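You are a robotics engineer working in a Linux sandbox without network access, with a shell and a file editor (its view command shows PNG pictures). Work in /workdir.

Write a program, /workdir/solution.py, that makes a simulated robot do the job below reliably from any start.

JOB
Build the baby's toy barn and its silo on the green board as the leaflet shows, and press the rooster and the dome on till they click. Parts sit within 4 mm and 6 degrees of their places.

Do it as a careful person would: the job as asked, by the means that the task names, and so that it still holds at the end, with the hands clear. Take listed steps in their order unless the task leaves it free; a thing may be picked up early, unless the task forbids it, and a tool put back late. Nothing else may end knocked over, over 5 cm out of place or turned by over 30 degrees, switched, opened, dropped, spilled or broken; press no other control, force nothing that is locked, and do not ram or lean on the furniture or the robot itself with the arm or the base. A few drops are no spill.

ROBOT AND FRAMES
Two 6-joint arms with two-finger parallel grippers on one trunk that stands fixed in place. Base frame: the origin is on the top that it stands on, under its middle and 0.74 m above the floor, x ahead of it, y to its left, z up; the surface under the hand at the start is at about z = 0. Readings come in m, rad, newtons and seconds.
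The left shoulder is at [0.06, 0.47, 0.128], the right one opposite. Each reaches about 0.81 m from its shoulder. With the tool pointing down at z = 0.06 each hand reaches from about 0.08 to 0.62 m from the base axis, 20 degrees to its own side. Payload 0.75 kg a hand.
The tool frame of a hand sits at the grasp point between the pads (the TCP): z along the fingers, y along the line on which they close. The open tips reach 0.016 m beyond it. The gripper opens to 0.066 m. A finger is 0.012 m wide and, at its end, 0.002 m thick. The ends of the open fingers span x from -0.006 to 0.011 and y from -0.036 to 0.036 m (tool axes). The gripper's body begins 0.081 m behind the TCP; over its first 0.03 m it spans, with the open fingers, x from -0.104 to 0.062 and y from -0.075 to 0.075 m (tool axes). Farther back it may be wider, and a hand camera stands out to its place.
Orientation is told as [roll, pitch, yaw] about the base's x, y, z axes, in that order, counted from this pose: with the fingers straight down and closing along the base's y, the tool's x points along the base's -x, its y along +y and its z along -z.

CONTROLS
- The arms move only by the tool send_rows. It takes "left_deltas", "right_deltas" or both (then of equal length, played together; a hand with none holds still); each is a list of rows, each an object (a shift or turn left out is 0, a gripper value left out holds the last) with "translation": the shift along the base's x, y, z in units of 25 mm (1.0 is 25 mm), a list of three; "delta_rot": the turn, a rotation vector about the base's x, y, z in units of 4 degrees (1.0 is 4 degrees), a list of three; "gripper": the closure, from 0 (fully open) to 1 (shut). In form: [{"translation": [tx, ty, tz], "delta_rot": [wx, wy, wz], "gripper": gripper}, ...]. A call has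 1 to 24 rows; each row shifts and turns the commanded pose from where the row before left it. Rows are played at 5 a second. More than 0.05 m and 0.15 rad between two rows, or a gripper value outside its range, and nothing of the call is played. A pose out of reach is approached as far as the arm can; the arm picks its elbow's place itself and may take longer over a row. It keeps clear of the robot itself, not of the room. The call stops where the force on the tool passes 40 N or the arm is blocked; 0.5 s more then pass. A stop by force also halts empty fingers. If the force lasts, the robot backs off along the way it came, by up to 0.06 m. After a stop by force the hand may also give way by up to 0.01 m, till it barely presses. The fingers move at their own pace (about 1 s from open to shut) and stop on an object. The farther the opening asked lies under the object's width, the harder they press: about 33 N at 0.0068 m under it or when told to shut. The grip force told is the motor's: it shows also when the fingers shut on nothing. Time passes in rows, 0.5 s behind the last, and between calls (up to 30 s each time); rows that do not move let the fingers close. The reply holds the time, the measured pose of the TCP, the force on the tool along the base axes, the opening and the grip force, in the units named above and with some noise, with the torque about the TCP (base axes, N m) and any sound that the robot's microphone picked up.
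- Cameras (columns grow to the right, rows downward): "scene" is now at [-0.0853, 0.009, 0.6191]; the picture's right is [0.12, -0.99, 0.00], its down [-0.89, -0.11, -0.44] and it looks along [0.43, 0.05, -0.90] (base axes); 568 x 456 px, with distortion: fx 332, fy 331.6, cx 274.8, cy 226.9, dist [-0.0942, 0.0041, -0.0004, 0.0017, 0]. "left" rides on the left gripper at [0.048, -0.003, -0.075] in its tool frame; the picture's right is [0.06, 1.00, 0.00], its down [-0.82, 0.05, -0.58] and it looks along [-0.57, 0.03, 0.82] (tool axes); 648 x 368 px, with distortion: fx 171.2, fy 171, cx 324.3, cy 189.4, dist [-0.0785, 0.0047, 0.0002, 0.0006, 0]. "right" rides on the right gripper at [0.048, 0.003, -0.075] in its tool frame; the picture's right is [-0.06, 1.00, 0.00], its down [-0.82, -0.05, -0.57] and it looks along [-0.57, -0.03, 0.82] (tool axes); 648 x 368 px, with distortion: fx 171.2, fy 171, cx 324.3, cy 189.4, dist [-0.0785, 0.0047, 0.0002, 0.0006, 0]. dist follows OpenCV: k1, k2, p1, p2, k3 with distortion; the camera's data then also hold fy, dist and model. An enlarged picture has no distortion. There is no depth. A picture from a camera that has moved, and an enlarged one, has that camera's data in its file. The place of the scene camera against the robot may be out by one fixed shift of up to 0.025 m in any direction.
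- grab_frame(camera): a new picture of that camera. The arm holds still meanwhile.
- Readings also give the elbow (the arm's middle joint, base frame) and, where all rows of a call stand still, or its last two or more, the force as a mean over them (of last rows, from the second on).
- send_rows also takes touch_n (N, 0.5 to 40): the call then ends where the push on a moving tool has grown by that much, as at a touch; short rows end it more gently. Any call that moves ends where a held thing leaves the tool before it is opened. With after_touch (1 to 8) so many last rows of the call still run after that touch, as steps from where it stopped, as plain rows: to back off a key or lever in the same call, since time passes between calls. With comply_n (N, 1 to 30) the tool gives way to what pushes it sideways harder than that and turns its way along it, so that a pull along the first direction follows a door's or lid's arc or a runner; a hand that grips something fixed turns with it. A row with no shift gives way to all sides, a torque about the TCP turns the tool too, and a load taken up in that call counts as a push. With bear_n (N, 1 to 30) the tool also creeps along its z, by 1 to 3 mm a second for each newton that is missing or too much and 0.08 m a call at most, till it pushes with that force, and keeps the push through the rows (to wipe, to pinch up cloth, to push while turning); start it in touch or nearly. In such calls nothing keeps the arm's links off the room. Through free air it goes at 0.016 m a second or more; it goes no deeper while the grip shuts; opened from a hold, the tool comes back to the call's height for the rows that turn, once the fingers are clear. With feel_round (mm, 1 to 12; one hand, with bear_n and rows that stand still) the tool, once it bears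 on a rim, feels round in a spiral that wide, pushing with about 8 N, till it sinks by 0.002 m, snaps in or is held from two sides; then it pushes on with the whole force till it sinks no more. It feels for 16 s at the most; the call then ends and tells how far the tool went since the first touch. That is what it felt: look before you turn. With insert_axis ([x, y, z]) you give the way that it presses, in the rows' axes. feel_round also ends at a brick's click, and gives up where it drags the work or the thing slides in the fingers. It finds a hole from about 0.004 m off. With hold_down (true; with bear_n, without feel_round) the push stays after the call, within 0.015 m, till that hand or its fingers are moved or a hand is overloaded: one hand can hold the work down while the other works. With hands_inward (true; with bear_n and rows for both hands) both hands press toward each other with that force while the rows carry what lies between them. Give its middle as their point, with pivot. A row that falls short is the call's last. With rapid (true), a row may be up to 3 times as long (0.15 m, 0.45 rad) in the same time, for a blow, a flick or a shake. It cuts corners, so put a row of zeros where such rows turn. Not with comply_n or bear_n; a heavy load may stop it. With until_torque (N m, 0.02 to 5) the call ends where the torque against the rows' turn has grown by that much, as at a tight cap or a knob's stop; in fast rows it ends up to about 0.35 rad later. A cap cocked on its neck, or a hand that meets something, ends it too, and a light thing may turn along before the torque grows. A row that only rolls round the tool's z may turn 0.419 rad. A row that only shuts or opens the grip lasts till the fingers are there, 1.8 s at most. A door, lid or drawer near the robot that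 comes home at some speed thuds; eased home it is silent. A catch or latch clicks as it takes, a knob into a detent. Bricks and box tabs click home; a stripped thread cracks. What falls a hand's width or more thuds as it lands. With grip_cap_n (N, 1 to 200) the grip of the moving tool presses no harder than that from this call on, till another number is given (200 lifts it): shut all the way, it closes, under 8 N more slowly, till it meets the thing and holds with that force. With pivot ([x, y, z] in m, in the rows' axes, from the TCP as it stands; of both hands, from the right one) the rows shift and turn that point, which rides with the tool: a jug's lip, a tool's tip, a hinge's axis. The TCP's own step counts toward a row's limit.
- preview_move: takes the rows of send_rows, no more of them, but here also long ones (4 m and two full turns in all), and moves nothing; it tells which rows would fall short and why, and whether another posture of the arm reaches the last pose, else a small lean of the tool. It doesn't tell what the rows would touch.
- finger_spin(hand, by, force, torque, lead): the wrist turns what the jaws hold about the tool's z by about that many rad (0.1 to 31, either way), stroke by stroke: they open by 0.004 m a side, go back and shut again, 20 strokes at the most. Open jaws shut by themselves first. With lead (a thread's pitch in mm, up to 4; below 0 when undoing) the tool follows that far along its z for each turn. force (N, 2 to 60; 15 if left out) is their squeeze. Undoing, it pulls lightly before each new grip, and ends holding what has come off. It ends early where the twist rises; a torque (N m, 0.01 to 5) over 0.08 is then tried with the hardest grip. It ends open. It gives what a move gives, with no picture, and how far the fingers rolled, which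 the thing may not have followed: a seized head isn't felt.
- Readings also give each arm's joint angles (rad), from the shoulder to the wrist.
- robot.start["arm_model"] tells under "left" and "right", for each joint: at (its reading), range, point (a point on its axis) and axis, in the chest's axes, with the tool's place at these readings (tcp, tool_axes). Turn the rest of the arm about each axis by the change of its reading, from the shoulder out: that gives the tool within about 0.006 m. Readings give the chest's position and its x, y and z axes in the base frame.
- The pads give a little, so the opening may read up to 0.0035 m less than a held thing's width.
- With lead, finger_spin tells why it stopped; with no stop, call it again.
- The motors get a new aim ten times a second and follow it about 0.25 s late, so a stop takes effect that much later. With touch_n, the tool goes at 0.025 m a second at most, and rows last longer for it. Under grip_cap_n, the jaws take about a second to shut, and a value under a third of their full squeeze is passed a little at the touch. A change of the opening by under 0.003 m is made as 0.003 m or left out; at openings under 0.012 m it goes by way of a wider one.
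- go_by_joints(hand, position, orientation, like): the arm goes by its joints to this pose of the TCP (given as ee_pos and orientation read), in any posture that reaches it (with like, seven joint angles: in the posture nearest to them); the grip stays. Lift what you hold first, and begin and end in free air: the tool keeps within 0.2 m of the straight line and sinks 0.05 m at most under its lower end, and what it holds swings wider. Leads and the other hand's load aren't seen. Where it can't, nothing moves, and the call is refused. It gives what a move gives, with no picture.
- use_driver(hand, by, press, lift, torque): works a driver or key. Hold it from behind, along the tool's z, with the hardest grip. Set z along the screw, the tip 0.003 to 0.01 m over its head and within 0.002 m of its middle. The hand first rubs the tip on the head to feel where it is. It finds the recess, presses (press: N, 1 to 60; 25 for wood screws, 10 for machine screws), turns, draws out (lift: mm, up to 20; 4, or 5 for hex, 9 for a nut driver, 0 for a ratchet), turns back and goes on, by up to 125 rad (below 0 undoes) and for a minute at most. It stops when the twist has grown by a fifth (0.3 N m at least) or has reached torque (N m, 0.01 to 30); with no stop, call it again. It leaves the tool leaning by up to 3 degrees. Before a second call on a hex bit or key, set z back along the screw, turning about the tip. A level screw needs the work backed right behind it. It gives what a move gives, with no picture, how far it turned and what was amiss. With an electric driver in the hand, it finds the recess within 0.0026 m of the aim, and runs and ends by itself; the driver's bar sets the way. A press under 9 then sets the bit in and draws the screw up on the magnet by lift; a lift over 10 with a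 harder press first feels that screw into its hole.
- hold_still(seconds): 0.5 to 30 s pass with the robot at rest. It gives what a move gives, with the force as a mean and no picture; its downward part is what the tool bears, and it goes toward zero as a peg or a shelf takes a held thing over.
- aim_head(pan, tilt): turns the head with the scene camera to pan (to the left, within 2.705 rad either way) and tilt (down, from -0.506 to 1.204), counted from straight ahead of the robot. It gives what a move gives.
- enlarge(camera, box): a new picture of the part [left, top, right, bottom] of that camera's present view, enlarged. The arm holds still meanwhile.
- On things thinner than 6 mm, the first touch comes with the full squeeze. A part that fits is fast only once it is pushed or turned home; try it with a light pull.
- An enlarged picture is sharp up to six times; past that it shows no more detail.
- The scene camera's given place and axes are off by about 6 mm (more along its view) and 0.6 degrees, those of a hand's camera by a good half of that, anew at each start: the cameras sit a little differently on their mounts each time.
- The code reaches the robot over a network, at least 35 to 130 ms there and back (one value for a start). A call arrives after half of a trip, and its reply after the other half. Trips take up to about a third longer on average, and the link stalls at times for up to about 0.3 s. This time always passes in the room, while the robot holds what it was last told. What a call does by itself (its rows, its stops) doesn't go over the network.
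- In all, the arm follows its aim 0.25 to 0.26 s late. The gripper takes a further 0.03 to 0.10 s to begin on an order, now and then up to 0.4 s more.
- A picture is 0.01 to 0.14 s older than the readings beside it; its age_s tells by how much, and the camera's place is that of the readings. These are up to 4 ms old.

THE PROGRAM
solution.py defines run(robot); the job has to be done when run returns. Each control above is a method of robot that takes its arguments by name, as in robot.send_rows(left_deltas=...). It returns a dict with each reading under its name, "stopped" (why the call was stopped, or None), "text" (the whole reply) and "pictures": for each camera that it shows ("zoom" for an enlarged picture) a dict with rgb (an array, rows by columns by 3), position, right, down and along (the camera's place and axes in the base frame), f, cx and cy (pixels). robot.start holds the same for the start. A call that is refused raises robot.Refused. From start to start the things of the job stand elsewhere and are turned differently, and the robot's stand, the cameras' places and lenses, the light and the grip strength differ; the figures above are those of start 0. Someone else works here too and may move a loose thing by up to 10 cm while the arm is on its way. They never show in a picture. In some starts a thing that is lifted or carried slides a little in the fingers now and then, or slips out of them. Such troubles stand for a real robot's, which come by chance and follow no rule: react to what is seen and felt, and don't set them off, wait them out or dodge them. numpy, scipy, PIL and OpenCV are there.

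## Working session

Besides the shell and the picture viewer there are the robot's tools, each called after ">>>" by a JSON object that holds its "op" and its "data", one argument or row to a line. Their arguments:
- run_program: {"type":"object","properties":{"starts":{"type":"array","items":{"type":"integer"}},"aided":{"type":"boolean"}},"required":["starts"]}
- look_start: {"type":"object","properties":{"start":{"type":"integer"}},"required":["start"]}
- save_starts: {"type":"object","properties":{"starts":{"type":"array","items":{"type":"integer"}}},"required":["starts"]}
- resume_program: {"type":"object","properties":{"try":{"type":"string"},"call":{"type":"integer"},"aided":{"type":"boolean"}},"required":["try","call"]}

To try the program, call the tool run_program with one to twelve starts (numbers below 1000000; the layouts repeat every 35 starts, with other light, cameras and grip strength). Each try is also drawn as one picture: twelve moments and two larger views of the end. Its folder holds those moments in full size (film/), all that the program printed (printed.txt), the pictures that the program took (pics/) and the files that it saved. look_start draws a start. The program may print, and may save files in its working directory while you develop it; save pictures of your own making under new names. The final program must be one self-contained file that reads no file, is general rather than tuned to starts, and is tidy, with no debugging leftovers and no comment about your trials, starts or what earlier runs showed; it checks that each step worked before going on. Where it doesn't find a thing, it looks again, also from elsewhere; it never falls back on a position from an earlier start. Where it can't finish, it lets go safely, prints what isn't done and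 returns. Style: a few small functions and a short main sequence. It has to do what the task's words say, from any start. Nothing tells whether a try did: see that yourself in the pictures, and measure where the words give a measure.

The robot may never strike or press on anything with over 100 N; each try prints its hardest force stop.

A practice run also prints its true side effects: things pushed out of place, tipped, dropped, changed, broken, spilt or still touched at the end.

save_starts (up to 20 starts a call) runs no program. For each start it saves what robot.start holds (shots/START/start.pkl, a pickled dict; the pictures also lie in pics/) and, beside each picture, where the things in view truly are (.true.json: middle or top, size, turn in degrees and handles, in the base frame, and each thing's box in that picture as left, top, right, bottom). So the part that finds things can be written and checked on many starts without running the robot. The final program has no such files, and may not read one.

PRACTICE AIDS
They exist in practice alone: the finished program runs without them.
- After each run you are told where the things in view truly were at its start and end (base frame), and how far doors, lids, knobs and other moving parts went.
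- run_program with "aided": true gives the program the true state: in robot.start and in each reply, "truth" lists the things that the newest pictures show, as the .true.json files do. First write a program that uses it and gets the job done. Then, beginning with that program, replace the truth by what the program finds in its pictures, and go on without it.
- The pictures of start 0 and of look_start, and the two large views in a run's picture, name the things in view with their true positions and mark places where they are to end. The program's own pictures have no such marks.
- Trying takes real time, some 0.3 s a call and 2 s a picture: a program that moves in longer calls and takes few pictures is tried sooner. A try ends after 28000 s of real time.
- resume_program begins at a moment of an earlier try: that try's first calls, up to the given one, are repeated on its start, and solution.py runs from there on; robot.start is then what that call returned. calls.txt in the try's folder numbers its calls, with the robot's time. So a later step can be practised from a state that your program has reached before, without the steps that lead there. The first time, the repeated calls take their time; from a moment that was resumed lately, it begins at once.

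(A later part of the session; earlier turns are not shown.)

>>> {"op": "run_program", "data": {
  "starts": [160,161,162,163,164,165,166,167,168,169,170,171],
  "aided": true
}}

```text
start 160: the program ran to its end; ended at 963 s after 737 calls; force stops 0; side effects: none; picture: runs/042_start160/film.png
truly, at the start (base frame, m): barn board middle [0.223, 0.0, 0.065], turned -13.0 degrees; window wall middle [0.401, 0.254, 0.05], turned -91.0 degrees; end wall middle [0.351, 0.254, 0.05], turned -91.0 degrees; end wall middle [0.301, 0.255, 0.05], turned -91.0 degrees; door wall middle [0.251, 0.255, 0.05], turned -91.0 degrees; corner post middle [0.264, 0.445, 0.055], turned -95.0 degrees; corner post middle [0.32, 0.44, 0.055], turned -95.0 degrees; corner post middle [0.375, 0.435, 0.055], turned -95.0 degrees; corner post middle [0.431, 0.43, 0.055], turned -95.0 degrees; barn roof middle [0.386, -0.236, 0.049], turned -93.0 degrees; silo drum middle [0.232, -0.213, 0.024], turned 106.0 degrees; silo drum middle [0.172, -0.324, 0.024], turned -135.0 degrees; rooster vane middle [0.313, -0.517, 0.006], turned 118.0 degrees; silo dome middle [0.3, -0.374, 0.017], turned 179.0 degrees; slotted stand middle [0.326, 0.254, 0.011], turned -91.0 degrees; barn leaflet middle [0.602, -0.021, 0.133], turned -86.0 degrees
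truly, at the end (base frame, m): barn board middle [0.224, 0.0, 0.065], turned -13.0 degrees; window wall middle [0.195, 0.056, 0.064], turned 167.0 degrees; end wall middle [0.117, 0.025, 0.064], turned -104.0 degrees; end wall middle [0.253, -0.007, 0.064], turned 78.0 degrees; door wall middle [0.173, -0.038, 0.064], turned -13.0 degrees; corner post middle [0.243, -0.054, 0.058], turned -13.0 degrees; corner post middle [0.263, 0.041, 0.058], turned -14.0 degrees; corner post middle [0.105, -0.023, 0.058], turned -103.0 degrees; corner post middle [0.127, 0.072, 0.058], turned 167.0 degrees; barn roof middle [0.185, 0.009, 0.149], turned 167.0 degrees; silo drum middle [0.322, -0.022, 0.046], turned -127.0 degrees; silo drum middle [0.322, -0.022, 0.094], turned 52.0 degrees; rooster vane middle [0.183, 0.01, 0.214], turned -12.0 degrees; silo dome middle [0.321, -0.022, 0.135], turned -71.0 degrees; post holder middle [0.341, 0.438, 0.01], turned -95.0 degrees; slotted stand middle [0.323, 0.255, 0.011], turned -90.0 degrees
Done: the barn and its silo stand, and the rooster and the dome have clicked.

start 161: the program ran to its end; ended at 961 s after 720 calls; force stops 1, the hardest at 40 N; side effects: none; picture: runs/042_start161/film.png
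truly, at the start (base frame, m): barn board middle [0.231, 0.023, 0.065], turned -78.0 degrees; window wall middle [0.423, 0.271, 0.05], turned -91.0 degrees; end wall middle [0.373, 0.271, 0.05], turned -91.0 degrees; end wall middle [0.323, 0.272, 0.05], turned -91.0 degrees; door wall middle [0.273, 0.272, 0.05], turned -91.0 degrees; corner post middle [0.26, 0.42, 0.055], turned -90.0 degrees; corner post middle [0.316, 0.42, 0.055], turned -90.0 degrees; corner post middle [0.372, 0.42, 0.055], turned -90.0 degrees; corner post middle [0.428, 0.419, 0.055], turned -90.0 degrees; barn roof middle [0.367, -0.299, 0.049], turned -77.0 degrees; silo drum middle [0.43, -0.046, 0.024], turned 61.0 degrees; silo drum middle [0.215, -0.219, 0.024], turned 150.0 degrees; rooster vane middle [0.198, -0.455, 0.006], turned -180.0 degrees; silo dome middle [0.416, -0.496, 0.017], turned 9.0 degrees; slotted stand middle [0.348, 0.272, 0.011], turned -91.0 degrees; barn leaflet middle [0.614, -0.019, 0.133], turned -97.0 degrees
truly, at the end (base frame, m): barn board middle [0.231, 0.023, 0.065], turned -78.0 degrees; window wall middle [0.27, 0.072, 0.064], turned -78.0 degrees; end wall middle [0.21, 0.131, 0.064], turned -168.0 degrees; end wall middle [0.238, -0.006, 0.064], turned 12.0 degrees; door wall middle [0.177, 0.053, 0.064], turned -78.0 degrees; corner post middle [0.285, 0.003, 0.058], turned -168.0 degrees; corner post middle [0.191, -0.016, 0.058], turned -78.0 degrees; corner post middle [0.162, 0.121, 0.058], turned -78.0 degrees; corner post middle [0.256, 0.141, 0.058], turned -78.0 degrees; barn roof middle [0.224, 0.062, 0.149], turned -78.0 degrees; silo drum middle [0.252, -0.074, 0.094], turned 142.0 degrees; silo drum middle [0.252, -0.075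, 0.046], turned -67.0 degrees; rooster vane middle [0.223, 0.064, 0.214], turned -78.0 degrees; silo dome middle [0.252, -0.075, 0.135], turned 51.0 degrees; post holder middle [0.343, 0.42, 0.01], turned -90.0 degrees; slotted stand middle [0.346, 0.272, 0.011], turned -91.0 degrees
Done: the barn and its silo stand, and the rooster and the dome have clicked.

start 162: the program ran to its end; ended at 1164 s after 799 calls; force stops 0; side effects: none; picture: runs/042_start162/film.png
truly, at the start (base frame, m): barn board middle [0.244, -0.118, 0.065], turned -160.0 degrees; window wall middle [0.328, 0.108, 0.05], turned -122.0 degrees; end wall middle [0.286, 0.135, 0.05], turned -122.0 degrees; end wall middle [0.243, 0.161, 0.05], turned -122.0 degrees; door wall middle [0.201, 0.187, 0.05], turned -122.0 degrees; corner post middle [0.286, 0.353, 0.055], turned -88.0 degrees; corner post middle [0.342, 0.354, 0.055], turned -88.0 degrees; corner post middle [0.397, 0.356, 0.055], turned -88.0 degrees; corner post middle [0.453, 0.357, 0.055], turned -88.0 degrees; barn roof middle [0.463, -0.391, 0.049], turned -45.0 degrees; silo drum middle [0.392, -0.547, 0.024], turned 102.0 degrees; silo drum middle [0.265, -0.441, 0.024], turned 176.0 degrees; rooster vane middle [0.308, -0.308, 0.006], turned 157.0 degrees; silo dome middle [0.204, -0.56, 0.017], turned -91.0 degrees; slotted stand middle [0.264, 0.148, 0.011], turned -122.0 degrees; barn leaflet middle [0.573, 0.002, 0.133], turned -89.0 degrees
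truly, at the end (base frame, m): barn board middle [0.244, -0.118, 0.065], turned -160.0 degrees; window wall middle [0.299, -0.149, 0.064], turned -160.0 degrees; end wall middle [0.348, -0.081, 0.064], turned -70.0 degrees; end wall middle [0.217, -0.129, 0.064], turned -69.0 degrees; door wall middle [0.266, -0.06, 0.064], turned -160.0 degrees; corner post middle [0.2, -0.084, 0.058], turned -70.0 degrees; corner post middle [0.233, -0.174, 0.058], turned 20.0 degrees; corner post middle [0.331, -0.035, 0.058], turned -160.0 degrees; corner post middle [0.364, -0.125, 0.058], turned -70.0 degrees; barn roof middle [0.283, -0.105, 0.149], turned 20.0 degrees; silo drum middle [0.151, -0.153, 0.046], turned 63.0 degrees; silo drum middle [0.15, -0.152, 0.094], turned -5.0 degrees; rooster vane middle [0.286, -0.104, 0.214], turned -159.0 degrees; silo dome middle [0.15, -0.153, 0.135], turned 61.0 degrees; post holder middle [0.369, 0.355, 0.01], turned -88.0 degrees
Mishap: the drum is not where it was
Mishap: the dome is not home yet
Done: the barn and its silo stand, and the rooster and the dome have clicked.

start 163: the program ran to its end; ended at 1013 s after 769 calls; force stops 0; side effects: none; picture: runs/042_start163/film.png
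truly, at the start (base frame, m): barn board middle [0.231, 0.005, 0.065], turned -104.0 degrees; window wall middle [0.362, 0.275, 0.05], turned -86.0 degrees; end wall middle [0.312, 0.271, 0.05], turned -86.0 degrees; end wall middle [0.262, 0.267, 0.05], turned -86.0 degrees; door wall middle [0.212, 0.264, 0.05], turned -86.0 degrees; corner post middle [0.306, 0.433, 0.055], turned -85.0 degrees; corner post middle [0.362, 0.438, 0.055], turned -85.0 degrees; corner post middle [0.418, 0.442, 0.055], turned -85.0 degrees; corner post middle [0.474, 0.447, 0.055], turned -85.0 degrees; barn roof middle [0.38, -0.273, 0.049], turned -90.0 degrees; silo drum middle [0.256, -0.272, 0.024], turned 170.0 degrees; silo drum middle [0.459, -0.105, 0.024], turned -17.0 degrees; rooster vane middle [0.241, -0.421, 0.006], turned 144.0 degrees; silo dome middle [0.565, -0.303, 0.017], turned 38.0 degrees; slotted stand middle [0.287, 0.269, 0.011], turned -86.0 degrees; barn leaflet middle [0.646, 0.025, 0.133], turned -86.0 degrees
truly, at the end (base frame, m): barn board middle [0.231, 0.005, 0.065], turned -104.0 degrees; window wall middle [0.287, 0.033, 0.064], turned -104.0 degrees; end wall middle [0.258, 0.112, 0.064], turned -14.0 degrees; end wall middle [0.225, -0.025, 0.064], turned 167.0 degrees; door wall middle [0.194, 0.055, 0.064], turned 77.0 degrees; corner post middle [0.178, -0.013, 0.058], turned 75.0 degrees; corner post middle [0.271, -0.036, 0.058], turned -14.0 degrees; corner post middle [0.21, 0.124, 0.058], turned 76.0 degrees; barn roof middle [0.241, 0.044, 0.149], turned -104.0 degrees; silo drum middle [0.208, -0.092, 0.046], turned -171.0 degrees; silo drum middle [0.208, -0.092, 0.094], turned -9.0 degrees; rooster vane middle [0.242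, 0.046, 0.214], turned -104.0 degrees; silo dome middle [0.208, -0.092, 0.135], turned 174.0 degrees; post holder middle [0.388, 0.44, 0.01], turned -85.0 degrees; slotted stand middle [0.285, 0.27, 0.011], turned -86.0 degrees
Mishap: the right arm was stopped: stopped in row 8 (right hand): the held thing left the tool; the commanded pose is now the measured one
Mishap: the dome is not home yet
Done: the barn and its silo stand, and the rooster and the dome have clicked.

start 164: the program ran to its end; ended at 983 s after 731 calls; force stops 0; side effects: none; picture: runs/042_start164/film.png
truly, at the start (base frame, m): barn board middle [0.26, 0.084, 0.065], turned -98.0 degrees; window wall middle [0.375, 0.383, 0.05], turned -85.0 degrees; end wall middle [0.325, 0.378, 0.05], turned -85.0 degrees; end wall middle [0.275, 0.374, 0.05], turned -85.0 degrees; door wall middle [0.225, 0.369, 0.05], turned -85.0 degrees; corner post middle [0.288, 0.531, 0.055], turned -77.0 degrees; corner post middle [0.342, 0.544, 0.055], turned -77.0 degrees; corner post middle [0.397, 0.557, 0.055], turned -77.0 degrees; corner post middle [0.451, 0.57, 0.055], turned -77.0 degrees; barn roof middle [0.421, -0.183, 0.049], turned -88.0 degrees; silo drum middle [0.416, -0.335, 0.024], turned 66.0 degrees; silo drum middle [0.458, 0.049, 0.024], turned 157.0 degrees; rooster vane middle [0.171, -0.352, 0.006], turned -170.0 degrees; silo dome middle [0.275, -0.237, 0.017], turned -101.0 degrees; slotted stand middle [0.3, 0.376, 0.011], turned -85.0 degrees; post holder middle [0.369, 0.55, 0.01], turned -77.0 degrees
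truly, at the end (base frame, m): barn board middle [0.26, 0.084, 0.065], turned -98.0 degrees; window wall middle [0.314, 0.117, 0.064], turned 82.0 degrees; end wall middle [0.276, 0.192, 0.064], turned -8.0 degrees; end wall middle [0.256, 0.054, 0.064], turned -8.0 degrees; door wall middle [0.219, 0.13, 0.064], turned -98.0 degrees; corner post middle [0.208, 0.061, 0.058], turned -98.0 degrees; corner post middle [0.303, 0.047, 0.058], turned -98.0 degrees; corner post middle [0.229, 0.2, 0.058], turned -99.0 degrees; corner post middle [0.324, 0.186, 0.058], turned -98.0 degrees; barn roof middle [0.265, 0.125, 0.149], turned -98.0 degrees; silo drum middle [0.246, -0.014, 0.046], turned 106.0 degrees; silo drum middle [0.246, -0.014, 0.094], turned -161.0 degrees; rooster vane middle [0.265, 0.127, 0.214], turned -98.0 degrees; silo dome middle [0.246, -0.015, 0.135], turned -18.0 degrees; slotted stand middle [0.299, 0.376, 0.011], turned -85.0 degrees; post holder middle [0.367, 0.549, 0.01], turned -77.0 degrees
Mishap: the dome is not home yet
Done: the barn and its silo stand, and the rooster and the dome have clicked.

start 165: the program ran to its end; ended at 1143 s after 831 calls; force stops 0; side effects: none; picture: runs/042_start165/film.png
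truly, at the start (base frame, m): barn board middle [0.251, -0.145, 0.065], turned -3.0 degrees; window wall middle [0.336, 0.089, 0.05], turned -78.0 degrees; end wall middle [0.287, 0.079, 0.05], turned -78.0 degrees; end wall middle [0.238, 0.068, 0.05], turned -78.0 degrees; door wall middle [0.189, 0.057, 0.05], turned -78.0 degrees; corner post middle [0.217, 0.305, 0.055], turned -62.0 degrees; corner post middle [0.267, 0.331, 0.055], turned -62.0 degrees; corner post middle [0.316, 0.358, 0.055], turned -62.0 degrees; corner post middle [0.365, 0.384, 0.055], turned -62.0 degrees; barn roof middle [0.386, -0.356, 0.049], turned -96.0 degrees; silo drum middle [0.204, -0.546, 0.024], turned 3.0 degrees; silo drum middle [0.28, -0.561, 0.024], turned 52.0 degrees; rooster vane middle [0.217, -0.37, 0.006], turned 115.0 degrees; silo dome middle [0.481, -0.535, 0.017], turned 155.0 degrees; slotted stand middle [0.263, 0.073, 0.011], turned -78.0 degrees; barn leaflet middle [0.631, -0.149, 0.133], turned -89.0 degrees
truly, at the end (base frame, m): barn board middle [0.251, -0.145, 0.065], turned -3.0 degrees; window wall middle [0.214, -0.095, 0.064], turned -3.0 degrees; end wall middle [0.141, -0.139, 0.064], turned -93.0 degrees; end wall middle [0.281, -0.146, 0.064], turned 88.0 degrees; door wall middle [0.209, -0.19, 0.064], turned 177.0 degrees; corner post middle [0.279, -0.194, 0.058], turned 177.0 degrees; corner post middle [0.283, -0.098, 0.058], turned -3.0 degrees; corner post middle [0.139, -0.188, 0.058], turned -3.0 degrees; corner post middle [0.143, -0.092, 0.058], turned -3.0 degrees; barn roof middle [0.212, -0.143, 0.149], turned 177.0 degrees; silo drum middle [0.351, -0.149, 0.094], turned 19.0 degrees; silo drum middle [0.351, -0.15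, 0.046], turned -27.0 degrees; rooster vane middle [0.21, -0.142, 0.214], turned -2.0 degrees; silo dome middle [0.351, -0.15, 0.135], turned 9.0 degrees; post holder middle [0.291, 0.345, 0.01], turned -62.0 degrees
Mishap: the dome is not home yet
Done: the barn and its silo stand, and the rooster and the dome have clicked.

start 166: the program ran to its end; ended at 1042 s after 778 calls; force stops 0; side effects: none; picture: runs/042_start166/film.png
truly, at the start (base frame, m): barn board middle [0.335, -0.098, 0.065], turned -117.0 degrees; window wall middle [0.386, 0.155, 0.05], turned -93.0 degrees; end wall middle [0.336, 0.157, 0.05], turned -93.0 degrees; end wall middle [0.286, 0.159, 0.05], turned -93.0 degrees; door wall middle [0.236, 0.162, 0.05], turned -93.0 degrees; corner post middle [0.18, 0.399, 0.055], turned -121.0 degrees; corner post middle [0.227, 0.37, 0.055], turned -121.0 degrees; corner post middle [0.275, 0.341, 0.055], turned -121.0 degrees; corner post middle [0.323, 0.312, 0.055], turned -121.0 degrees; barn roof middle [0.459, -0.429, 0.049], turned 160.0 degrees; silo drum middle [0.257, -0.421, 0.024], turned 176.0 degrees; silo drum middle [0.1, -0.252, 0.024], turned 157.0 degrees; rooster vane middle [0.14, -0.598, 0.006], turned 18.0 degrees; silo dome middle [0.398, -0.582, 0.017], turned -92.0 degrees; slotted stand middle [0.311, 0.158, 0.011], turned -93.0 degrees; barn leaflet middle [0.637, -0.017, 0.133], turned -99.0 degrees
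truly, at the end (base frame, m): barn board middle [0.334, -0.098, 0.065], turned -117.0 degrees; window wall middle [0.396, -0.084, 0.064], turned -117.0 degrees; end wall middle [0.384, 0.0, 0.064], turned -27.0 degrees; end wall middle [0.321, -0.125, 0.064], turned 154.0 degrees; door wall middle [0.31, -0.041, 0.064], turned -117.0 degrees; corner post middle [0.278, -0.103, 0.058], turned 63.0 degrees; corner post middle [0.364, -0.146, 0.058], turned 63.0 degrees; corner post middle [0.342, 0.022, 0.058], turned -27.0 degrees; corner post middle [0.427, -0.022, 0.058], turned 63.0 degrees; barn roof middle [0.352, -0.062, 0.149], turned -117.0 degrees; silo drum middle [0.289, -0.187, 0.094], turned 81.0 degrees; silo drum middle [0.289, -0.187, 0.046], turned 97.0 degrees; rooster vane middle [0.353, -0.06, 0.214], turned -117.0 degrees; silo dome middle [0.289, -0.187, 0.135], turned 169.0 degrees; post holder middle [0.248, 0.357, 0.01], turned -121.0 degrees; slotted stand middle [0.311, 0.158, 0.011], turned -93.0 degrees
Done: the barn and its silo stand, and the rooster and the dome have clicked.

start 167: the program ran to its end; ended at 1032 s after 749 calls; force stops 0; side effects: none; picture: runs/042_start167/film.png
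truly, at the start (base frame, m): barn board middle [0.234, 0.115, 0.065], turned -75.0 degrees; window wall middle [0.444, 0.379, 0.05], turned -91.0 degrees; end wall middle [0.394, 0.38, 0.05], turned -91.0 degrees; end wall middle [0.344, 0.38, 0.05], turned -91.0 degrees; door wall middle [0.294, 0.381, 0.05], turned -91.0 degrees; corner post middle [0.335, 0.51, 0.055], turned -87.0 degrees; corner post middle [0.391, 0.514, 0.055], turned -87.0 degrees; corner post middle [0.447, 0.517, 0.055], turned -87.0 degrees; corner post middle [0.503, 0.52, 0.055], turned -87.0 degrees; barn roof middle [0.37, -0.188, 0.049], turned -83.0 degrees; silo drum middle [0.454, 0.037, 0.024], turned -137.0 degrees; silo drum middle [0.06, -0.304, 0.024], turned 59.0 degrees; rooster vane middle [0.221, -0.363, 0.006], turned 76.0 degrees; silo dome middle [0.408, -0.36, 0.017], turned -81.0 degrees; slotted stand middle [0.369, 0.38, 0.011], turned -91.0 degrees; post holder middle [0.419, 0.515, 0.01], turned -87.0 degrees
truly, at the end (base frame, m): barn board middle [0.234, 0.115, 0.065], turned -75.0 degrees; window wall middle [0.27, 0.166, 0.064], turned 105.0 degrees; end wall middle [0.206, 0.221, 0.064], turned 15.0 degrees; end wall middle [0.242, 0.086, 0.064], turned 16.0 degrees; door wall middle [0.177, 0.14, 0.064], turned -75.0 degrees; corner post middle [0.252, 0.234, 0.058], turned 15.0 degrees; corner post middle [0.159, 0.208, 0.058], turned -75.0 degrees; corner post middle [0.196, 0.073, 0.058], turned 15.0 degrees; barn roof middle [0.225, 0.154, 0.149], turned -75.0 degrees; silo drum middle [0.261, 0.019, 0.046], turned -90.0 degrees; silo drum middle [0.261, 0.018, 0.094], turned -96.0 degrees; rooster vane middle [0.224, 0.156, 0.214], turned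 -75.0 degrees; silo dome middle [0.26, 0.018, 0.135], turned 104.0 degrees; post holder middle [0.414, 0.516, 0.01], turned -87.0 degrees; slotted stand middle [0.414, 0.355, 0.011], turned -98.0 degrees
Done: the barn and its silo stand, and the rooster and the dome have clicked.

start 168: the program ran to its end; ended at 907 s after 718 calls; force stops 0; side effects: none; picture: runs/042_start168/film.png
truly, at the start (base frame, m): barn board middle [0.296, -0.035, 0.065], turned -89.0 degrees; window wall middle [0.295, 0.246, 0.05], turned -85.0 degrees; end wall middle [0.245, 0.241, 0.05], turned -85.0 degrees; end wall middle [0.195, 0.237, 0.05], turned -85.0 degrees; door wall middle [0.145, 0.233, 0.05], turned -85.0 degrees; corner post middle [0.263, 0.475, 0.055], turned -107.0 degrees; corner post middle [0.317, 0.459, 0.055], turned -107.0 degrees; corner post middle [0.37, 0.443, 0.055], turned -107.0 degrees; corner post middle [0.424, 0.427, 0.055], turned -107.0 degrees; barn roof middle [0.536, -0.274, 0.049], turned -97.0 degrees; silo drum middle [0.196, -0.257, 0.024], turned 152.0 degrees; silo drum middle [0.406, -0.399, 0.024], turned 22.0 degrees; rooster vane middle [0.106, -0.056, 0.006], turned 65.0 degrees; silo dome middle [0.064, -0.288, 0.017], turned 112.0 degrees; slotted stand middle [0.22, 0.239, 0.011], turned -85.0 degrees; barn leaflet middle [0.575, 0.129, 0.133], turned -82.0 degrees
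truly, at the end (base frame, m): barn board middle [0.296, -0.035, 0.065], turned -89.0 degrees; window wall middle [0.344, 0.006, 0.064], turned 91.0 degrees; end wall middle [0.294, 0.076, 0.064], turned -179.0 degrees; end wall middle [0.297, -0.065, 0.064], turned -179.0 degrees; door wall middle [0.248, 0.003, 0.064], turned -89.0 degrees; corner post middle [0.249, -0.066, 0.058], turned -89.0 degrees; corner post middle [0.345, -0.064, 0.058], turned 1.0 degrees; corner post middle [0.246, 0.074, 0.058], turned -89.0 degrees; barn roof middle [0.295, 0.004, 0.149], turned -89.0 degrees; silo drum middle [0.298, -0.134, 0.046], turned 132.0 degrees; silo drum middle [0.298, -0.135, 0.094], turned -44.0 degrees; rooster vane middle [0.295, 0.007, 0.214], turned -89.0 degrees; silo dome middle [0.298, -0.135, 0.135], turned 62.0 degrees; post holder middle [0.341, 0.451, 0.01], turned -107.0 degrees; slotted stand middle [0.22, 0.239, 0.011], turned -85.0 degrees
Done: the barn and its silo stand, and the rooster and the dome have clicked.

start 169: the program ran to its end; ended at 917 s after 707 calls; force stops 0; side effects: none; picture: runs/042_start169/film.png
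truly, at the start (base frame, m): barn board middle [0.237, -0.015, 0.065], turned -90.0 degrees; window wall middle [0.386, 0.237, 0.05], turned -85.0 degrees; end wall middle [0.336, 0.233, 0.05], turned -85.0 degrees; end wall middle [0.286, 0.229, 0.05], turned -85.0 degrees; door wall middle [0.237, 0.225, 0.05], turned -85.0 degrees; corner post middle [0.271, 0.364, 0.055], turned -84.0 degrees; corner post middle [0.327, 0.37, 0.055], turned -84.0 degrees; corner post middle [0.383, 0.376, 0.055], turned -84.0 degrees; corner post middle [0.438, 0.382, 0.055], turned -84.0 degrees; barn roof middle [0.39, -0.315, 0.049], turned -90.0 degrees; silo drum middle [0.138, -0.219, 0.024], turned -143.0 degrees; silo drum middle [0.393, -0.061, 0.024], turned -56.0 degrees; rooster vane middle [0.53, -0.243, 0.006], turned 92.0 degrees; silo dome middle [0.193, -0.324, 0.017], turned -96.0 degrees; slotted stand middle [0.311, 0.231, 0.011], turned -85.0 degrees; barn leaflet middle [0.595, 0.049, 0.133], turned -91.0 degrees
truly, at the end (base frame, m): barn board middle [0.237, -0.015, 0.065], turned -90.0 degrees; window wall middle [0.285, 0.026, 0.064], turned 90.0 degrees; end wall middle [0.237, 0.095, 0.064], turned -180.0 degrees; end wall middle [0.237, -0.045, 0.064], turned 0.0 degrees; door wall middle [0.189, 0.026, 0.064], turned -90.0 degrees; corner post middle [0.285, 0.096, 0.058], turned -90.0 degrees; corner post middle [0.189, 0.096, 0.058], turned -90.0 degrees; corner post middle [0.285, -0.045, 0.058], turned -180.0 degrees; corner post middle [0.189, -0.045, 0.058], turned -89.0 degrees; barn roof middle [0.237, 0.026, 0.149], turned -90.0 degrees; silo drum middle [0.238, -0.114, 0.046], turned -156.0 degrees; silo drum middle [0.238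, -0.114, 0.094], turned -106.0 degrees; rooster vane middle [0.237, 0.028, 0.214], turned -90.0 degrees; silo dome middle [0.238, -0.115, 0.135], turned 148.0 degrees; post holder middle [0.353, 0.374, 0.01], turned -84.0 degrees; slotted stand middle [0.309, 0.231, 0.011], turned -85.0 degrees
Done: the barn and its silo stand, and the rooster and the dome have clicked.

start 170: the program ran to its end; ended at 1575 s after 1119 calls; force stops 0; side effects: none; picture: runs/042_start170/film.png
truly, at the start (base frame, m): barn board middle [0.362, 0.015, 0.065], turned 82.0 degrees; window wall middle [0.358, 0.27, 0.05], turned -92.0 degrees; end wall middle [0.308, 0.272, 0.05], turned -92.0 degrees; end wall middle [0.258, 0.274, 0.05], turned -92.0 degrees; door wall middle [0.208, 0.275, 0.05], turned -92.0 degrees; corner post middle [0.272, 0.478, 0.055], turned -116.0 degrees; corner post middle [0.322, 0.454, 0.055], turned -116.0 degrees; corner post middle [0.372, 0.429, 0.055], turned -116.0 degrees; corner post middle [0.423, 0.405, 0.055], turned -116.0 degrees; barn roof middle [0.528, -0.305, 0.049], turned 1.0 degrees; silo drum middle [0.091, -0.149, 0.024], turned -94.0 degrees; silo drum middle [0.285, -0.515, 0.024], turned 172.0 degrees; rooster vane middle [0.2, -0.245, 0.006], turned 80.0 degrees; silo dome middle [0.14, -0.36, 0.017], turned 15.0 degrees; slotted stand middle [0.283, 0.273, 0.011], turned -92.0 degrees; barn leaflet middle [0.632, 0.013, 0.133], turned -97.0 degrees
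truly, at the end (base frame, m): barn board middle [0.362, 0.015, 0.065], turned 82.0 degrees; window wall middle [0.309, -0.018, 0.064], turned -99.0 degrees; end wall middle [0.346, -0.094, 0.064], turned 172.0 degrees; end wall middle [0.367, 0.045, 0.064], turned 171.0 degrees; door wall middle [0.404, -0.032, 0.064], turned 82.0 degrees; corner post middle [0.298, -0.087, 0.058], turned 172.0 degrees; corner post middle [0.394, -0.101, 0.058], turned 171.0 degrees; corner post middle [0.414, 0.038, 0.058], turned -99.0 degrees; corner post middle [0.319, 0.052, 0.058], turned -9.0 degrees; barn roof middle [0.355, -0.025, 0.149], turned -99.0 degrees; silo drum middle [0.377, 0.114, 0.046], turned -113.0 degrees; silo drum middle [0.377, 0.114, 0.094], turned -71.0 degrees; rooster vane middle [0.356, -0.023, 0.214], turned -99.0 degrees; silo dome middle [0.377, 0.114, 0.135], turned 136.0 degrees; post holder middle [0.346, 0.442, 0.01], turned -116.0 degrees; slotted stand middle [0.284, 0.273, 0.011], turned -92.0 degrees
Mishap: the drum is not where it was
Mishap: the dome is not where it was
Mishap: the dome has slid too far in the fingers
Mishap: neither arm can get at the dome
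Done: the barn and its silo stand, and the rooster and the dome have clicked.

start 171: the program ran to its end; ended at 1161 s after 858 calls; force stops 0; side effects: none; picture: runs/042_start171/film.png
truly, at the start (base frame, m): barn board middle [0.287, -0.001, 0.065], turned 24.0 degrees; window wall middle [0.401, 0.233, 0.05], turned -86.0 degrees; end wall middle [0.352, 0.229, 0.05], turned -86.0 degrees; end wall middle [0.302, 0.225, 0.05], turned -86.0 degrees; door wall middle [0.252, 0.221, 0.05], turned -86.0 degrees; corner post middle [0.339, 0.414, 0.055], turned -107.0 degrees; corner post middle [0.392, 0.398, 0.055], turned -107.0 degrees; corner post middle [0.446, 0.382, 0.055], turned -107.0 degrees; corner post middle [0.5, 0.366, 0.055], turned -107.0 degrees; barn roof middle [0.4, -0.242, 0.049], turned -90.0 degrees; silo drum middle [0.174, -0.289, 0.024], turned 3.0 degrees; silo drum middle [0.211, -0.551, 0.024], turned -48.0 degrees; rooster vane middle [0.309, -0.506, 0.006], turned 93.0 degrees; silo dome middle [0.312, -0.376, 0.017], turned -93.0 degrees; slotted stand middle [0.327, 0.227, 0.011], turned -86.0 degrees; post holder middle [0.419, 0.39, 0.01], turned -107.0 degrees
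truly, at the end (base frame, m): barn board middle [0.287, -0.001, 0.065], turned 24.0 degrees; window wall middle [0.231, 0.027, 0.064], turned 24.0 degrees; end wall middle [0.187, -0.045, 0.064], turned 114.0 degrees; end wall middle [0.315, 0.012, 0.064], turned 115.0 degrees; door wall middle [0.27, -0.06, 0.064], turned -156.0 degrees; corner post middle [0.206, -0.089, 0.058], turned -156.0 degrees; corner post middle [0.334, -0.032, 0.058], turned -67.0 degrees; corner post middle [0.295, 0.056, 0.058], turned 114.0 degrees; corner post middle [0.168, -0.002, 0.058], turned 114.0 degrees; barn roof middle [0.251, -0.016, 0.149], turned -156.0 degrees; silo drum middle [0.379, 0.04, 0.094], turned -53.0 degrees; silo drum middle [0.379, 0.04, 0.046], turned -44.0 degrees; rooster vane middle [0.249, -0.017, 0.214], turned 24.0 degrees; silo dome middle [0.379, 0.04, 0.135], turned -150.0 degrees; post holder middle [0.416, 0.39, 0.01], turned -107.0 degrees; slotted stand middle [0.323, 0.227, 0.011], turned -85.0 degrees
Done: the barn and its silo stand, and the rooster and the dome have clicked.
```

```bash
cd /workdir; rm -rf bak/v42; mkdir -p bak/v42; cp dev/p[0-9]*.py bak/v42/; grep -B10 -A4 STOPPED runs/042_start161/log.txt | cut -c1-200; echo '### 167'; grep -nE '====|stand' runs/042_start167/log.txt | cut -c1-170 | head -50
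```

```text
   lower [-0.2 -1.3  0.6  0.2  0.1 -0. ] F [-1.2 -3.   2.1]
L108 c493 t644 r hand[-0.1 0.6 -0.3 0.1 -0.1 -0. ] obs[0.3 -0.4 -0. -0.1 0. -0.1] board[-0.1 -0.1 -0.  0.  0. -0.1]0.94/213,0.00/0,0.73/120 roof[0.3 0.3 -0.  0.3 0.1 0.2]0.72/325,0.91/327,0.76/320
PLACED roof [-0.6 -1.5  0.2 -0.1  0.   0.2]
==== STEP 10 rooster call 493 t644
LEG rooster right cost 33.7 spot True axis [ 0.2 -1.  -0. ] [-6.2 11.7 18. ]
   travel off 4.3
   travel off 3.6
L109 c497 t666 r hand[0.2 -0.2 0.3 0. -0.1 -0.2] roost[-0.1 0.4 0.5 0.2 0.4 0.1]0.87/136,0.97/138
L110 c500 t668 r hand[0.1 0.1 -0.3 0.  0. -0.1] roost[-0. -0. 0. -0. 0. 0.]0.87/128,0.97/146
     settle 0 y1.0
  STOPPED c502 t671.8 stopped in row 1 (right hand): the force on the tool passed its limit at 40 N (the readings are from after the stop); the commanded pose is now the measured one | left_ee_pos: [0
  TEXT c505 stops so far: 1, the hardest at 40 N
  TEXT c506 stops so far: 1, the hardest at 40 N
L111 c508 t678 r hand[0.4 -0.  0.6 -0.1 -0.1 -0.2] roost[0.2 0.4 2.2 -0.4 2.1 1.2]0.88/136,0.83/128
  TEXT c509 stops so far: 1, the hardest at 40 N
### 167
22:S010 c48 stand True [412.9 356.9   0.2] yaw -98.2 up 1.00 pics 1 None
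29:==== STEP 1 post call 56 t88
54:==== STEP 2 post call 99 t143
80:==== STEP 3 post call 148 t208
106:==== STEP 4 post call 192 t263
132:==== STEP 5 window wall call 236 t318
136:L053 c240 t328 l hand[0.7 -0.1 0.4 0. -0.1 0. ] stand[0.6 0.5 -0.9 0.  0.  0. ]0.95/337,0.78/247 windo[-0.2 0.6 0.1 0.1 -0.  0. ]0.93/186,0.71/116
137:L054 c243 t331 l hand[0.1 0. -0.2 0.1 -0. -0. ] stand[-0.1 -0.1 0.1 -0.1 0. -0.1]0.97/339,0.76/204 windo[-0.5 0.4 -0.3 0.1 0.1 0.2]0.90/159,0.58/104
169:==== STEP 6 end wall call 302 t402
173:L066 c307 t415 l hand[1.1 -0. -1.5 0.1 0.3 0.1] stand[-0.3 0.1 0.1 0.1 0.1 0.2]0.96/350,0.92/457 end w[-0.2 -0.  0.1 -6.1 0.1 -0.2]1.00/122,0.79/79
174:L067 c310 t418 l hand[-0.4 -0.  1. -0.2 -0.3 -0.1] stand[0.  0.1 0.  0.  0. -0. ]0.95/350,0.91/365 end w[0.2 -0.6 0.1 -0.5 -0.  0.1]0.99/109,0.73/80
206:==== STEP 7 end wall call 367 t495
210:L079 c372 t511 l hand[0.7 -2.4 -0.6 -0.1 0.2 0.1] stand[-1.8 0.3 0.1 -0.  0.  0.1]0.96/439,0.92/420 end w[-0.1 0.1 0.3 0.2 0.2 0. ]0.99/129,0.56/89
211:L080 c375 t514 l hand[0.3 0.5 0.1 0.1 -0.1 0. ] stand[0.1 0.1 -0. -0.  0. -0. ]0.95/424,0.96/404 end w[0.  0.  0.1 0.1 0.1 -0. ]1.00/102,0.75/93
243:==== STEP 8 door wall call 432 t588
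247:L092 c436 t598 l hand[-0.7 -0.  0.3 0. -0.1 0.1] stand[-1.1 0.1 -0.  0.1 -0.1 -0. ]0.98/505,0.96/412 door [0.2 0.5 0.5 6.5 -0.1 0. ]0.97/159,0.69/107
248:L093 c439 t601 l hand[-0.5 -0.2 -0.6 -0. -0.1 -0.1] stand[-0.1 -0.1 -0.1 0. -0.  0. ]0.96/416,0.93/383 door [-0.3 0.3 -0.  0.1 0.1 0. ]0.98/105,0.65/87
280:==== STEP 9 roof call 505 t681
300:==== STEP 10 rooster call 537 t731
339:==== STEP 11 drum call 605 t832
371:==== STEP 12 drum call 660 t902
395:==== STEP 13 dome call 701 t960
421:==== RECOVER call 741 t1016
424:Done: the barn and its silo stand, and the rooster and the dome have clicked.
```

```bash
cd /workdir; awk '/STEP 13/{f=1} f' runs/042_start170/log.txt | grep -vE 'travel|TEXT' | cut -c1-210 | head -110
```

```text
==== STEP 13 dome call 720 t990
LEG dome right cost 7.2 spot True axis [-0.3 -0.3 -0.9] [ 5.3  4.5 18. ]
L153 c725 t1012 r hand[-1.7 -1.4 1.4 -0.3 0.2 -0.1] dome[0.6 -1. -1.7 -0.1 -0.1 0.4]1.00/44,1.00/53
L154 c728 t1015 r hand[0.3 0.1 0.4 0. -0.1 0.1] dome[0.1 -0.1 -0.3 -0. -0.  0. ]0.97/35,1.00/53
     settle 0 z-0.5
L155 c733 t1022 r hand[0.2 0.4 0.8 0.2 -0.2 0. ] dome[-3.2 0.1 1.5 -0.1 4.6 0. ]0.79/28,0.52/49
L156 c736 t1030 r hand[0.2 0.7 -0.7 -0.2 0.2 -0.1] dome[-0.4 0.  0.3 -0. -6.7 0. ]0.60/39,0.49/51
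     settle 8 z14.4 z14.1 z14.1 z13.1 z12.7 z12.7 z12.6 z12.4 z12.4
LEG dome left cost 3.4 spot False axis [ 0.  0. -1.] [ 2.3 -0.9 20. ]
L157 c751 denied
Mishap: the dome is not where it was
==== RECOVER call 751 t1056
S158 c762 rooster True [372.7 -18.1 193.8] yaw 81.4 up 1.00 pics 1 None
==== STEP 13 dome call 764 t1072
LEG dome left cost 2.3 spot False axis [ 0.  0. -1.] [-1.2  2.2 20. ]
L159 c767 t1077 l hand[-2.2 0.3 -0.2 -0.2 0.1 0.2] dome[0.2 0.1 -0.7 0.1 -0.2 -0.1]1.00/56,0.77/54
L160 c770 t1079 l hand[0.3 0.4 0.  0.  0.1 -0.1] dome[0.2 0.1 -0.  0. -0.1 0.1]0.85/35,0.71/55
     settle 0 x1.1
L161 c775 t1086 l hand[0.1 -0.9 0.5 0.2 -0.  0. ] dome[-2.9 0.  1.9 0. -8.9 -0. ]0.76/25,0.85/51
L162 c781 t1099 l hand[1.8 -1.3 -1.1 0.2 -0.1 -0. ] obs[0.4 -2.2 -0.3 0.2 -0.2 0. ] board[0.2 0. -0.1 -0. -0.  0. ]0.93/214,1.00/61,0.58/55 dome[-0.3 0.  1.4 -0.  0.2 -0. ]0.81/32,0.81/50,0.64/41
   miss 1 [-2.  -0.5 25.9 -0.3 -0.8 -0. ]
     settle 16 z7.3 z7.2 z7.2 z7.1 z7.1 z7.1 z7.1 z7.0 z6.0 z6.0 z6.0 z6.0 z5.9 z5.9 z5.9 z5.9 z5.9
L163 c801 t1119 l hand[-0.3 0.8 0.9 -0.1 0.  0. ] obs[0.7 1.7 0.  0.2 -0.2 0.1] board[0.  0.  0. -0.  0.  0.1]0.83/16,0.99/63,0.04/20 dome[0.1 0. -2.4 -0. -1.7 -0. ]0.78/31,0.98/52,0.56/38
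   at [-0.2 -2.3 16.1  0.5  2.8 -0.3] F [ 8.7 -6.5 29.6]
   miss 1 [-0.4 -2.3 12.1  0.5  2.3 -0.3]
     settle 16 z7.9 z7.4 z6.6 z-7.7 z-7.8 z-7.8 z-7.9 z-7.9 z-7.9 z-7.9 z-7.4 z-6.8 z-6.8 z-6.7 z-6.1 z-5.8 z-4.6
L164 c821 t1139 l hand[0.3 0.5 -0.1 -0. -0.  0. ] obs[0.3 0.1 -1.8 -0.  0.1 0. ] board[-0.  0.  0. -0.  0.  0.1]0.77/17,0.95/57,0.34/21 dome[6.7  0.1 -23.7  0.1  5.6  0.2]0.94/15,0.66/56,0.64/25
   at [ 0.9 -2.4 21.5 -4.3 -3.6 -0.2] F [-1.2  0.8 -1.8]
Mishap: the dome has slid too far in the fingers
==== RECOVER call 821 t1139
S165 c835 dome False [ 364.3 -694.8   -2.5] yaw 6.4 up 0.99 pics 3 None
S166 c840 dome False [ 304.9 -692.2   32.1] yaw -1.1 up -1.00 pics 3 None
S167 c845 dome False [430.1  82.9  48.9] yaw 5.2 up -0.98 pics 3 None
S168 c849 dome False [373.3 124.1 117.9] yaw 121.9 up 1.00 pics 2 right
S169 c852 dome False [373.3 124.1 117.9] yaw 121.9 up 1.00 pics 0 right
S170 c854 dome False [373.3 124.1 117.9] yaw 121.9 up 1.00 pics 0 right
S171 c859 dome False [583.4 299.1  26.8] yaw -3.1 up -0.90 pics 3 right
S172 c863 dome False [801.4 614.3   9.2] yaw -0.0 up 0.98 pics 2 right
S173 c871 dome False [317.9 194.   32.6] yaw 0.0 up -1.00 pics 5 left
S174 c875 dome False [103.5 222.3   0. ] yaw 0.0 up 1.00 pics 2 left
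S175 c878 dome True [453.6  49.3   3.1] yaw -9.7 up 1.00 pics 1 left
L176 c883 t1212 l hand[1.1 -1.5 -1.9 0.5 -0.3 -0.1] board[0.1 -0.1 0.1 -0.  0. -0. ]0.92/200,0.87/191 door [0. 0. -0. 0. 0. -0.]0.00/0,0.00/0 end w[0.3 0.5 -0.5 -0.4 0.1 0.2]0.00/0,0.68/42 end w[0. 0. -0. -0. 0
L177 c886 t1216 l hand[-0.5 1.3 -0.2 -0.3 0.2 -0.2] board[-0. 0. 0. -0. -0. -0.]0.93/202,0.88/128 door [-0. 0. 0. 0. -0. -0.]0.00/0,0.00/0 end w[-0. 0. 0. -0. 0. -0.]0.00/0,0.00/0 end w[-0. -0. 0. -0. -0. -0.]0
L178 c889 t1220 l hand[-1.3 2.7 0.4 -0.1 -0.4 -0.1] board[-0. -0. -0. -0. 0. -0.]0.90/109,0.95/168 door [-0. -0. -0. 0. -0. -0.]0.00/0,0.00/0 end w[0. -0. 0. -0. -0. -0.]0.00/0,0.00/0 end w[0. -0. 0. 0. 0. 0.]0
L179 c892 t1227 l hand[-0.4 -2.1 1.4 -0.1 -0.4 0.2] board[-0.1 -0.  0.2 -0.  0. -0. ]0.92/208,0.72/134 door [0. 0. 0. 0. 0. 0.]0.00/0,0.00/0 end w[-0.4 -0.1 0.5 0. -0.4 -0.1]0.00/0,0.59/25 end w[0. 0. 0. -0. -0
L180 c896 t1237 r hand[1.7 2. -1.7 0. -0.1 0.1] board[-0.1 0.1 0. -0. -0. -0. ]0.95/197,0.93/110 door [0. -0. 0. 0. 0. 0.]0.00/0,0.00/0 end w[0. 0. 0. 0. 0. 0.]0.00/0,0.00/0 end w[0. 0. 0. -0. 0. 0.]0.00/0,0.00
L181 c899 t1242 r hand[-0.4 -1.8 0.2 0.2 -0. -0.3] board[-0.  0.1 0. -0. -0.  0. ]0.00/0,0.92/155 door [0. 0. 0. -0. 0. -0.]0.00/0,0.00/0 end w[0. 0. 0. 0. 0. -0.]0.00/0,0.00/0 end w[0. -0. 0. 0. 0. -0.]0.00/0,
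L182 c903 t1250 r hand[-0.2 0.5 0.1 -0.2 0.1 -0.1] board[0.1 -0. -0. -0.  0. -0. ]0.96/203,0.93/94 door [-0. 0. 0. 0. 0. 0.]0.00/0,0.00/0 end w[0. 0. 0. 0. -0. 0.]0.00/0,0.00/0 end w[1.  0.7 0.7 -0.4 -0.5 -0.4]
L183 c906 t1258 r hand[-0.1 0.3 -0.5 -0.1 -0.3 0. ] board[-0.1 -0.  0.1 -0. -0. -0. ]0.98/117,0.95/107 door [-0. 0. -0. 0. 0. 0.]0.00/0,0.00/0 end w[0. 0. 0. -0. -0. -0.]0.00/0,0.00/0 end w[-0. 0. 0. -0. -0. 0.
==== RECOVER call 908 t1266
L184 c919 t1276 l hand[-0.  2.2 0.9 -0.2 0.1 -0. ] board[0. -0. -0. 0. 0. 0.]0.95/197,0.79/156 door [0. -0. 0. 0. -0. 0.]0.00/0,0.00/0 end w[0. -0. 0. 0. 0. -0.]0.00/0,0.00/22 end w[0. -0. 0. 0. -0. -0.]0.00/0,
L185 c922 t1280 l hand[0.1 0.4 0.2 0. 0.1 0. ] board[0.  0.1 -0.2 -0.  0.  0. ]0.88/180,0.93/171 door [0. 0. 0. 0. -0. -0.]0.00/0,0.00/0 end w[0.  0.2 -0.2 -0.1 0.3 0.4]0.00/0,0.36/46 end w[0. 0. 0. 0. 0. 0.]0.
L186 c926 t1289 r hand[-0.7 -0.1 -0.2 0.2 0.  0. ] board[0.  0.1 0. -0. -0. -0. ]0.92/189,0.88/120 door [0. -0. 0. 0. 0. 0.]0.00/0,0.00/0 end w[0. -0. 0. 0. 0. 0.]0.00/0,0.00/0 end w[-0.2 -0. -0.1 -0.1 -0.  0.2
L187 c929 t1294 r hand[0.5 0.1 0.4 -0.1 0.1 -0.1] board[-0. -0. 0. -0. 0. 0.]0.99/155,0.98/153 door [0. 0. 0. -0. 0. 0.]0.00/0,0.00/0 end w[-0. 0. 0. -0. 0. -0.]0.00/0,0.00/0 end w[-0. 0. 0. -0. 0. 0.]0.00/0,0.
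==== STEP 9 roof call 930 t1300
LEG roof right cost 6.7 spot True axis [-0.4  0.  -0.9] [ 1.  -0.  83.3]
L188 c933 t1306 r hand[0.9 -0.7 -0.2 -0.  0.1 0.1] board[-0.1 -0. -0.1 0.  0.1 -0. ]0.92/197,0.46/15 roof[-0.2 0.3 0.2 1.6 -0.1 0.2]0.75/305,0.96/250
L189 c936 t1309 r hand[-0.1 -0.4 -0.8 0.  0. -0. ] board[0.1 -0. -0.1 0.  0.  0. ]0.93/197,0.70/9 roof[-0.  0.1 0.1 0.1 0. -0. ]0.79/285,0.95/220
     settle 5 z1.7 z2.0 z1.9 z1.6 z1.4 z1.3
L190 c946 t1323 r hand[0.1 -0.3 0.8 0.  0.2 0.1] roof[-0.1 0.2 0.8 -0.1 -0.1 0.1]0.79/272,0.71/202
L191 c949 t1328 r hand[-1.5 1.6 -0.4 0.2 0.2 -0.2] roof[0.3 -0.  0.2 0.  0.2 0.1]0.82/197,0.71/202
     settle 3 z5.0 z2.5 z2.3 z1.8
LEG roof right cost 2.0 spot False axis [-0.  -0.6 -0.8] [ 0.   6.7 80. ]
L192 c958 t1341 r hand[-0.1 0.2 0.5 -0.4 0.1 0.3] roof[1.1 -0.3 0.8 0.3 -0.4 0.3]0.86/386,0.72/245
L193 c961 t1344 r hand[-0.4 0.4 -0.1 0. -0. -0. ] roof[0. -0.  0.1 -0. -0. -0. ]0.84/373,0.74/230
     settle 0 y-0.6
L194 c966 t1350 r hand[0.3 -0.5 0.1 0.2 0.  0.1] roof[1. -0.2 0.6 0.1 0.5 -0.1]0.79/314,0.63/209
L195 c973 t1371 r hand[-0.1 -1.7 -2.7 -0.4 0.3 0.2] obs[-0. -2.1 -0.1 -0.1 0.  0.3] board[-0.1 -0.  0.1 -0.  0. -0. ]0.93/190,0.00/0,0.59/36 roof[-0.1 -0.1 0.2 0.1 -0.1 -0. ]0.59/102,0.60/167,0.72/132
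   miss 1 [-3.2 -0.9 25.2  0.5  0.8 -0.2]
     settle 7 z-3.8 z-4.0 z-3.6 z-3.1 z-2.7 z-2.5 z-2.1 z-1.1
L196 c984 t1387 r hand[0.4 0.5 2.1 0. -0.2 -0. ] obs[-0.6 -0.7 -3. -0.  0.3 0.2] board[-0.  0.  0.2 -0.  0.  0. ]0.82/16,0.00/0,1.00/4 roof[0.6 0.1 0. -0.1 0.4 -0.1]0.71/91,0.64/185,0.87/159
   at [ 0.3 -0.8  4.6 -0.9 -0.2 -0.2] F [ 1.6  4.3 -2. ]
   miss 1 [ 0.2 -0.7  0.6 -0.8  0.2 -0.2]
L197 c988 t1391 r hand[-0.1 0.1 0.3 0.1 0.1 -0.1] obs[0.2 -0.4 -0.6 -0.1 0.  0. ] board[-0.1 0.1 0.1 0.  0. -0. ]0.81/15,0.00/0,0.90/9 roof[-0.1 0.  0.1 -0. -0. -0. ]0.65/89,0.61/186,0.74/165
   sunk [ 0.5 -1.6 -2.7 -0.9  0.5 -0.2] F [-1.5 -2.5 -1.9]
   lower [ 0.5 -1.6  3.3 -0.9  0.5 -0.2] F [-1.5 -2.5 -1.9]
L198 c992 t1399 r hand[0.3 -0.2 -0.3 -0.1 -0.1 -0. ] obs[0.2 -0.3 -0.8 -0.  0.  0. ] board[0.1 0.1 0. -0.  0. -0.1]0.83/16,0.00/0,0.79/7 roof[0. 0. -0. -0. 0. -0.]0.70/97,0.63/185,0.87/163
   lower [ 0.9 -1.2  2.7 -0.6 -0.5  0.1] F [ 3.9 11.5 -0.1]
     settle 1 y-1.7 z-1.3
L199 c997 t1403 r hand[-0.1 0.2 0.3 0.1 0.  0.1] obs[0.1 -0.3 -0.4 -0.  0.  0. ] board[-0. -0.1 0. -0.  0. -0. ]0.86/21,0.00/0,1.00/9 roof[-0.  0.  0.1 -0.  0. -0. ]0.68/98,0.61/185,0.86/166
   lower [-0.5 -0.1  0.2 -0.  -0.1  0.1] F [-4.2 -9.5 -4.7]
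L200 c1002 t1409 r hand[0.1 -0.  0.3 0.1 0.1 -0.2] obs[-0.1 0.2 -0.1 0.  0.1 -0.1] board[0.1 -0.1 -0.2 0. -0.1 0.1]0.90/97,0.96/60,0.80/26 roof[0.4 0.3 -0.1 0.1 0.1 -0.2]0.67/98,0.78/232,0.84/205
PLACED roof [-0.1  0.2 -0.   0.1  0.  -0. ]
==== STEP 13 dome call 1002 t1409
LEG dome left cost inf spot False axis [ 0.9  0.  -0.5] [-8.7  0.  16.4]
Mishap: neither arm can get at the dome
==== RECOVER call 1002 t1409
S201 c1016 dome False [427.9  83.2  47.4] yaw 13.2 up -0.96 pics 4 None
S202 c1017 rooster True [352.4 -14.5 188.7] yaw -99.4 up 1.00 pics 1 None
S203 c1023 dome False [ 691.5 -722.5   -4.9] yaw -3.6 up 0.92 pics 4 None
S204 c1028 dome False [426.4  82.8  48.4] yaw 8.6 up -1.00 pics 3 None
S205 c1034 dome False [110.3 114.8  31.4] yaw 0.0 up -1.00 pics 4 right
S206 c1037 dome False [373.5 124.4 118.3] yaw 121.8 up 1.00 pics 0 right
S207 c1039 dome False [373.5 124.4 118.3] yaw 121.8 up 1.00 pics 0 right
S208 c1043 dome False [319.4 491.5  55. ] yaw 0.0 up -1.00 pics 2 right
S209 c1047 dome False [563.8 706.7  -3.1] yaw -4.2 up 0.95 pics 2 right
S210 c1051 dome True [436.8  85.   22.1] yaw 2.0 up 1.00 pics 1 left
==== STEP 13 dome call 1053 t1484
LEG dome left cost 7.0 spot False axis [-0.4 -0.7 -0.5] [ 4.4  7.5 16.4]
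L211 c1056 t1501 l hand[0.1 -0.5 1.  0.1 -0.1 0.2] dome[-0.7 -0.6 0.1 0.1 -0.1 0.2]0.64/23,0.77/62
L212 c1059 t1504 l hand[0.3 0.1 0. 0. 0. 0.1] dome[0.1 0.1 -0.1 0. -0. -0. ]0.64/23,0.74/60
     settle 0 z0.8
L213 c1064 t1512 l hand[-0.1 0.2 0.4 -0. -0. -0.1] dome[0.3 -0.1 0.3 0.  0.1 -0. ]0.99/46,0.77/54
L214 c1069 t1519 l hand[-0.7 0.3 0.2 0.2 -0.2 0.2] obs[1.6 -0.9 2.7 -0.1 -0.3 0.6] board[-0.1 -0.  0.  0.1 -0.  0.1]0.94/196,0.73/57,0.76/30 dome[0.  0.1 -0.4 -0. -0.3 -0.1]0.94/48,0.72/54,0.95/50
   miss 1 [ 0.3  0.5 36.4 -0.4 -0.6  0.2]
     settle 3 z-3.5 z-2.9 z-2.2 z-1.4
L215 c1076 t1527 l hand[-0.1 -0.5 0.3 0.  0.1 0. ] obs[1.  1.1 -0.2 0.2 -0.1 0. ] board[-0. -0.2 0.1 -0.  0.  0. ]1.00/13,0.89/39,0.00/0 dome[0.4 0.1 -0.1 -0.  0.6 -0. ]1.00/47,0.78/54,1.00/28
   at [-0.  -0.8  1.6  0.2  0.1  0.2] F [-2.7 -0.1 -2.1]
   miss 1 [ 0.  -0.8 -2.1  0.5  0.5  0.2]
     settle 3 y-1.5 x-1.7 y-1.2 z0.7
```

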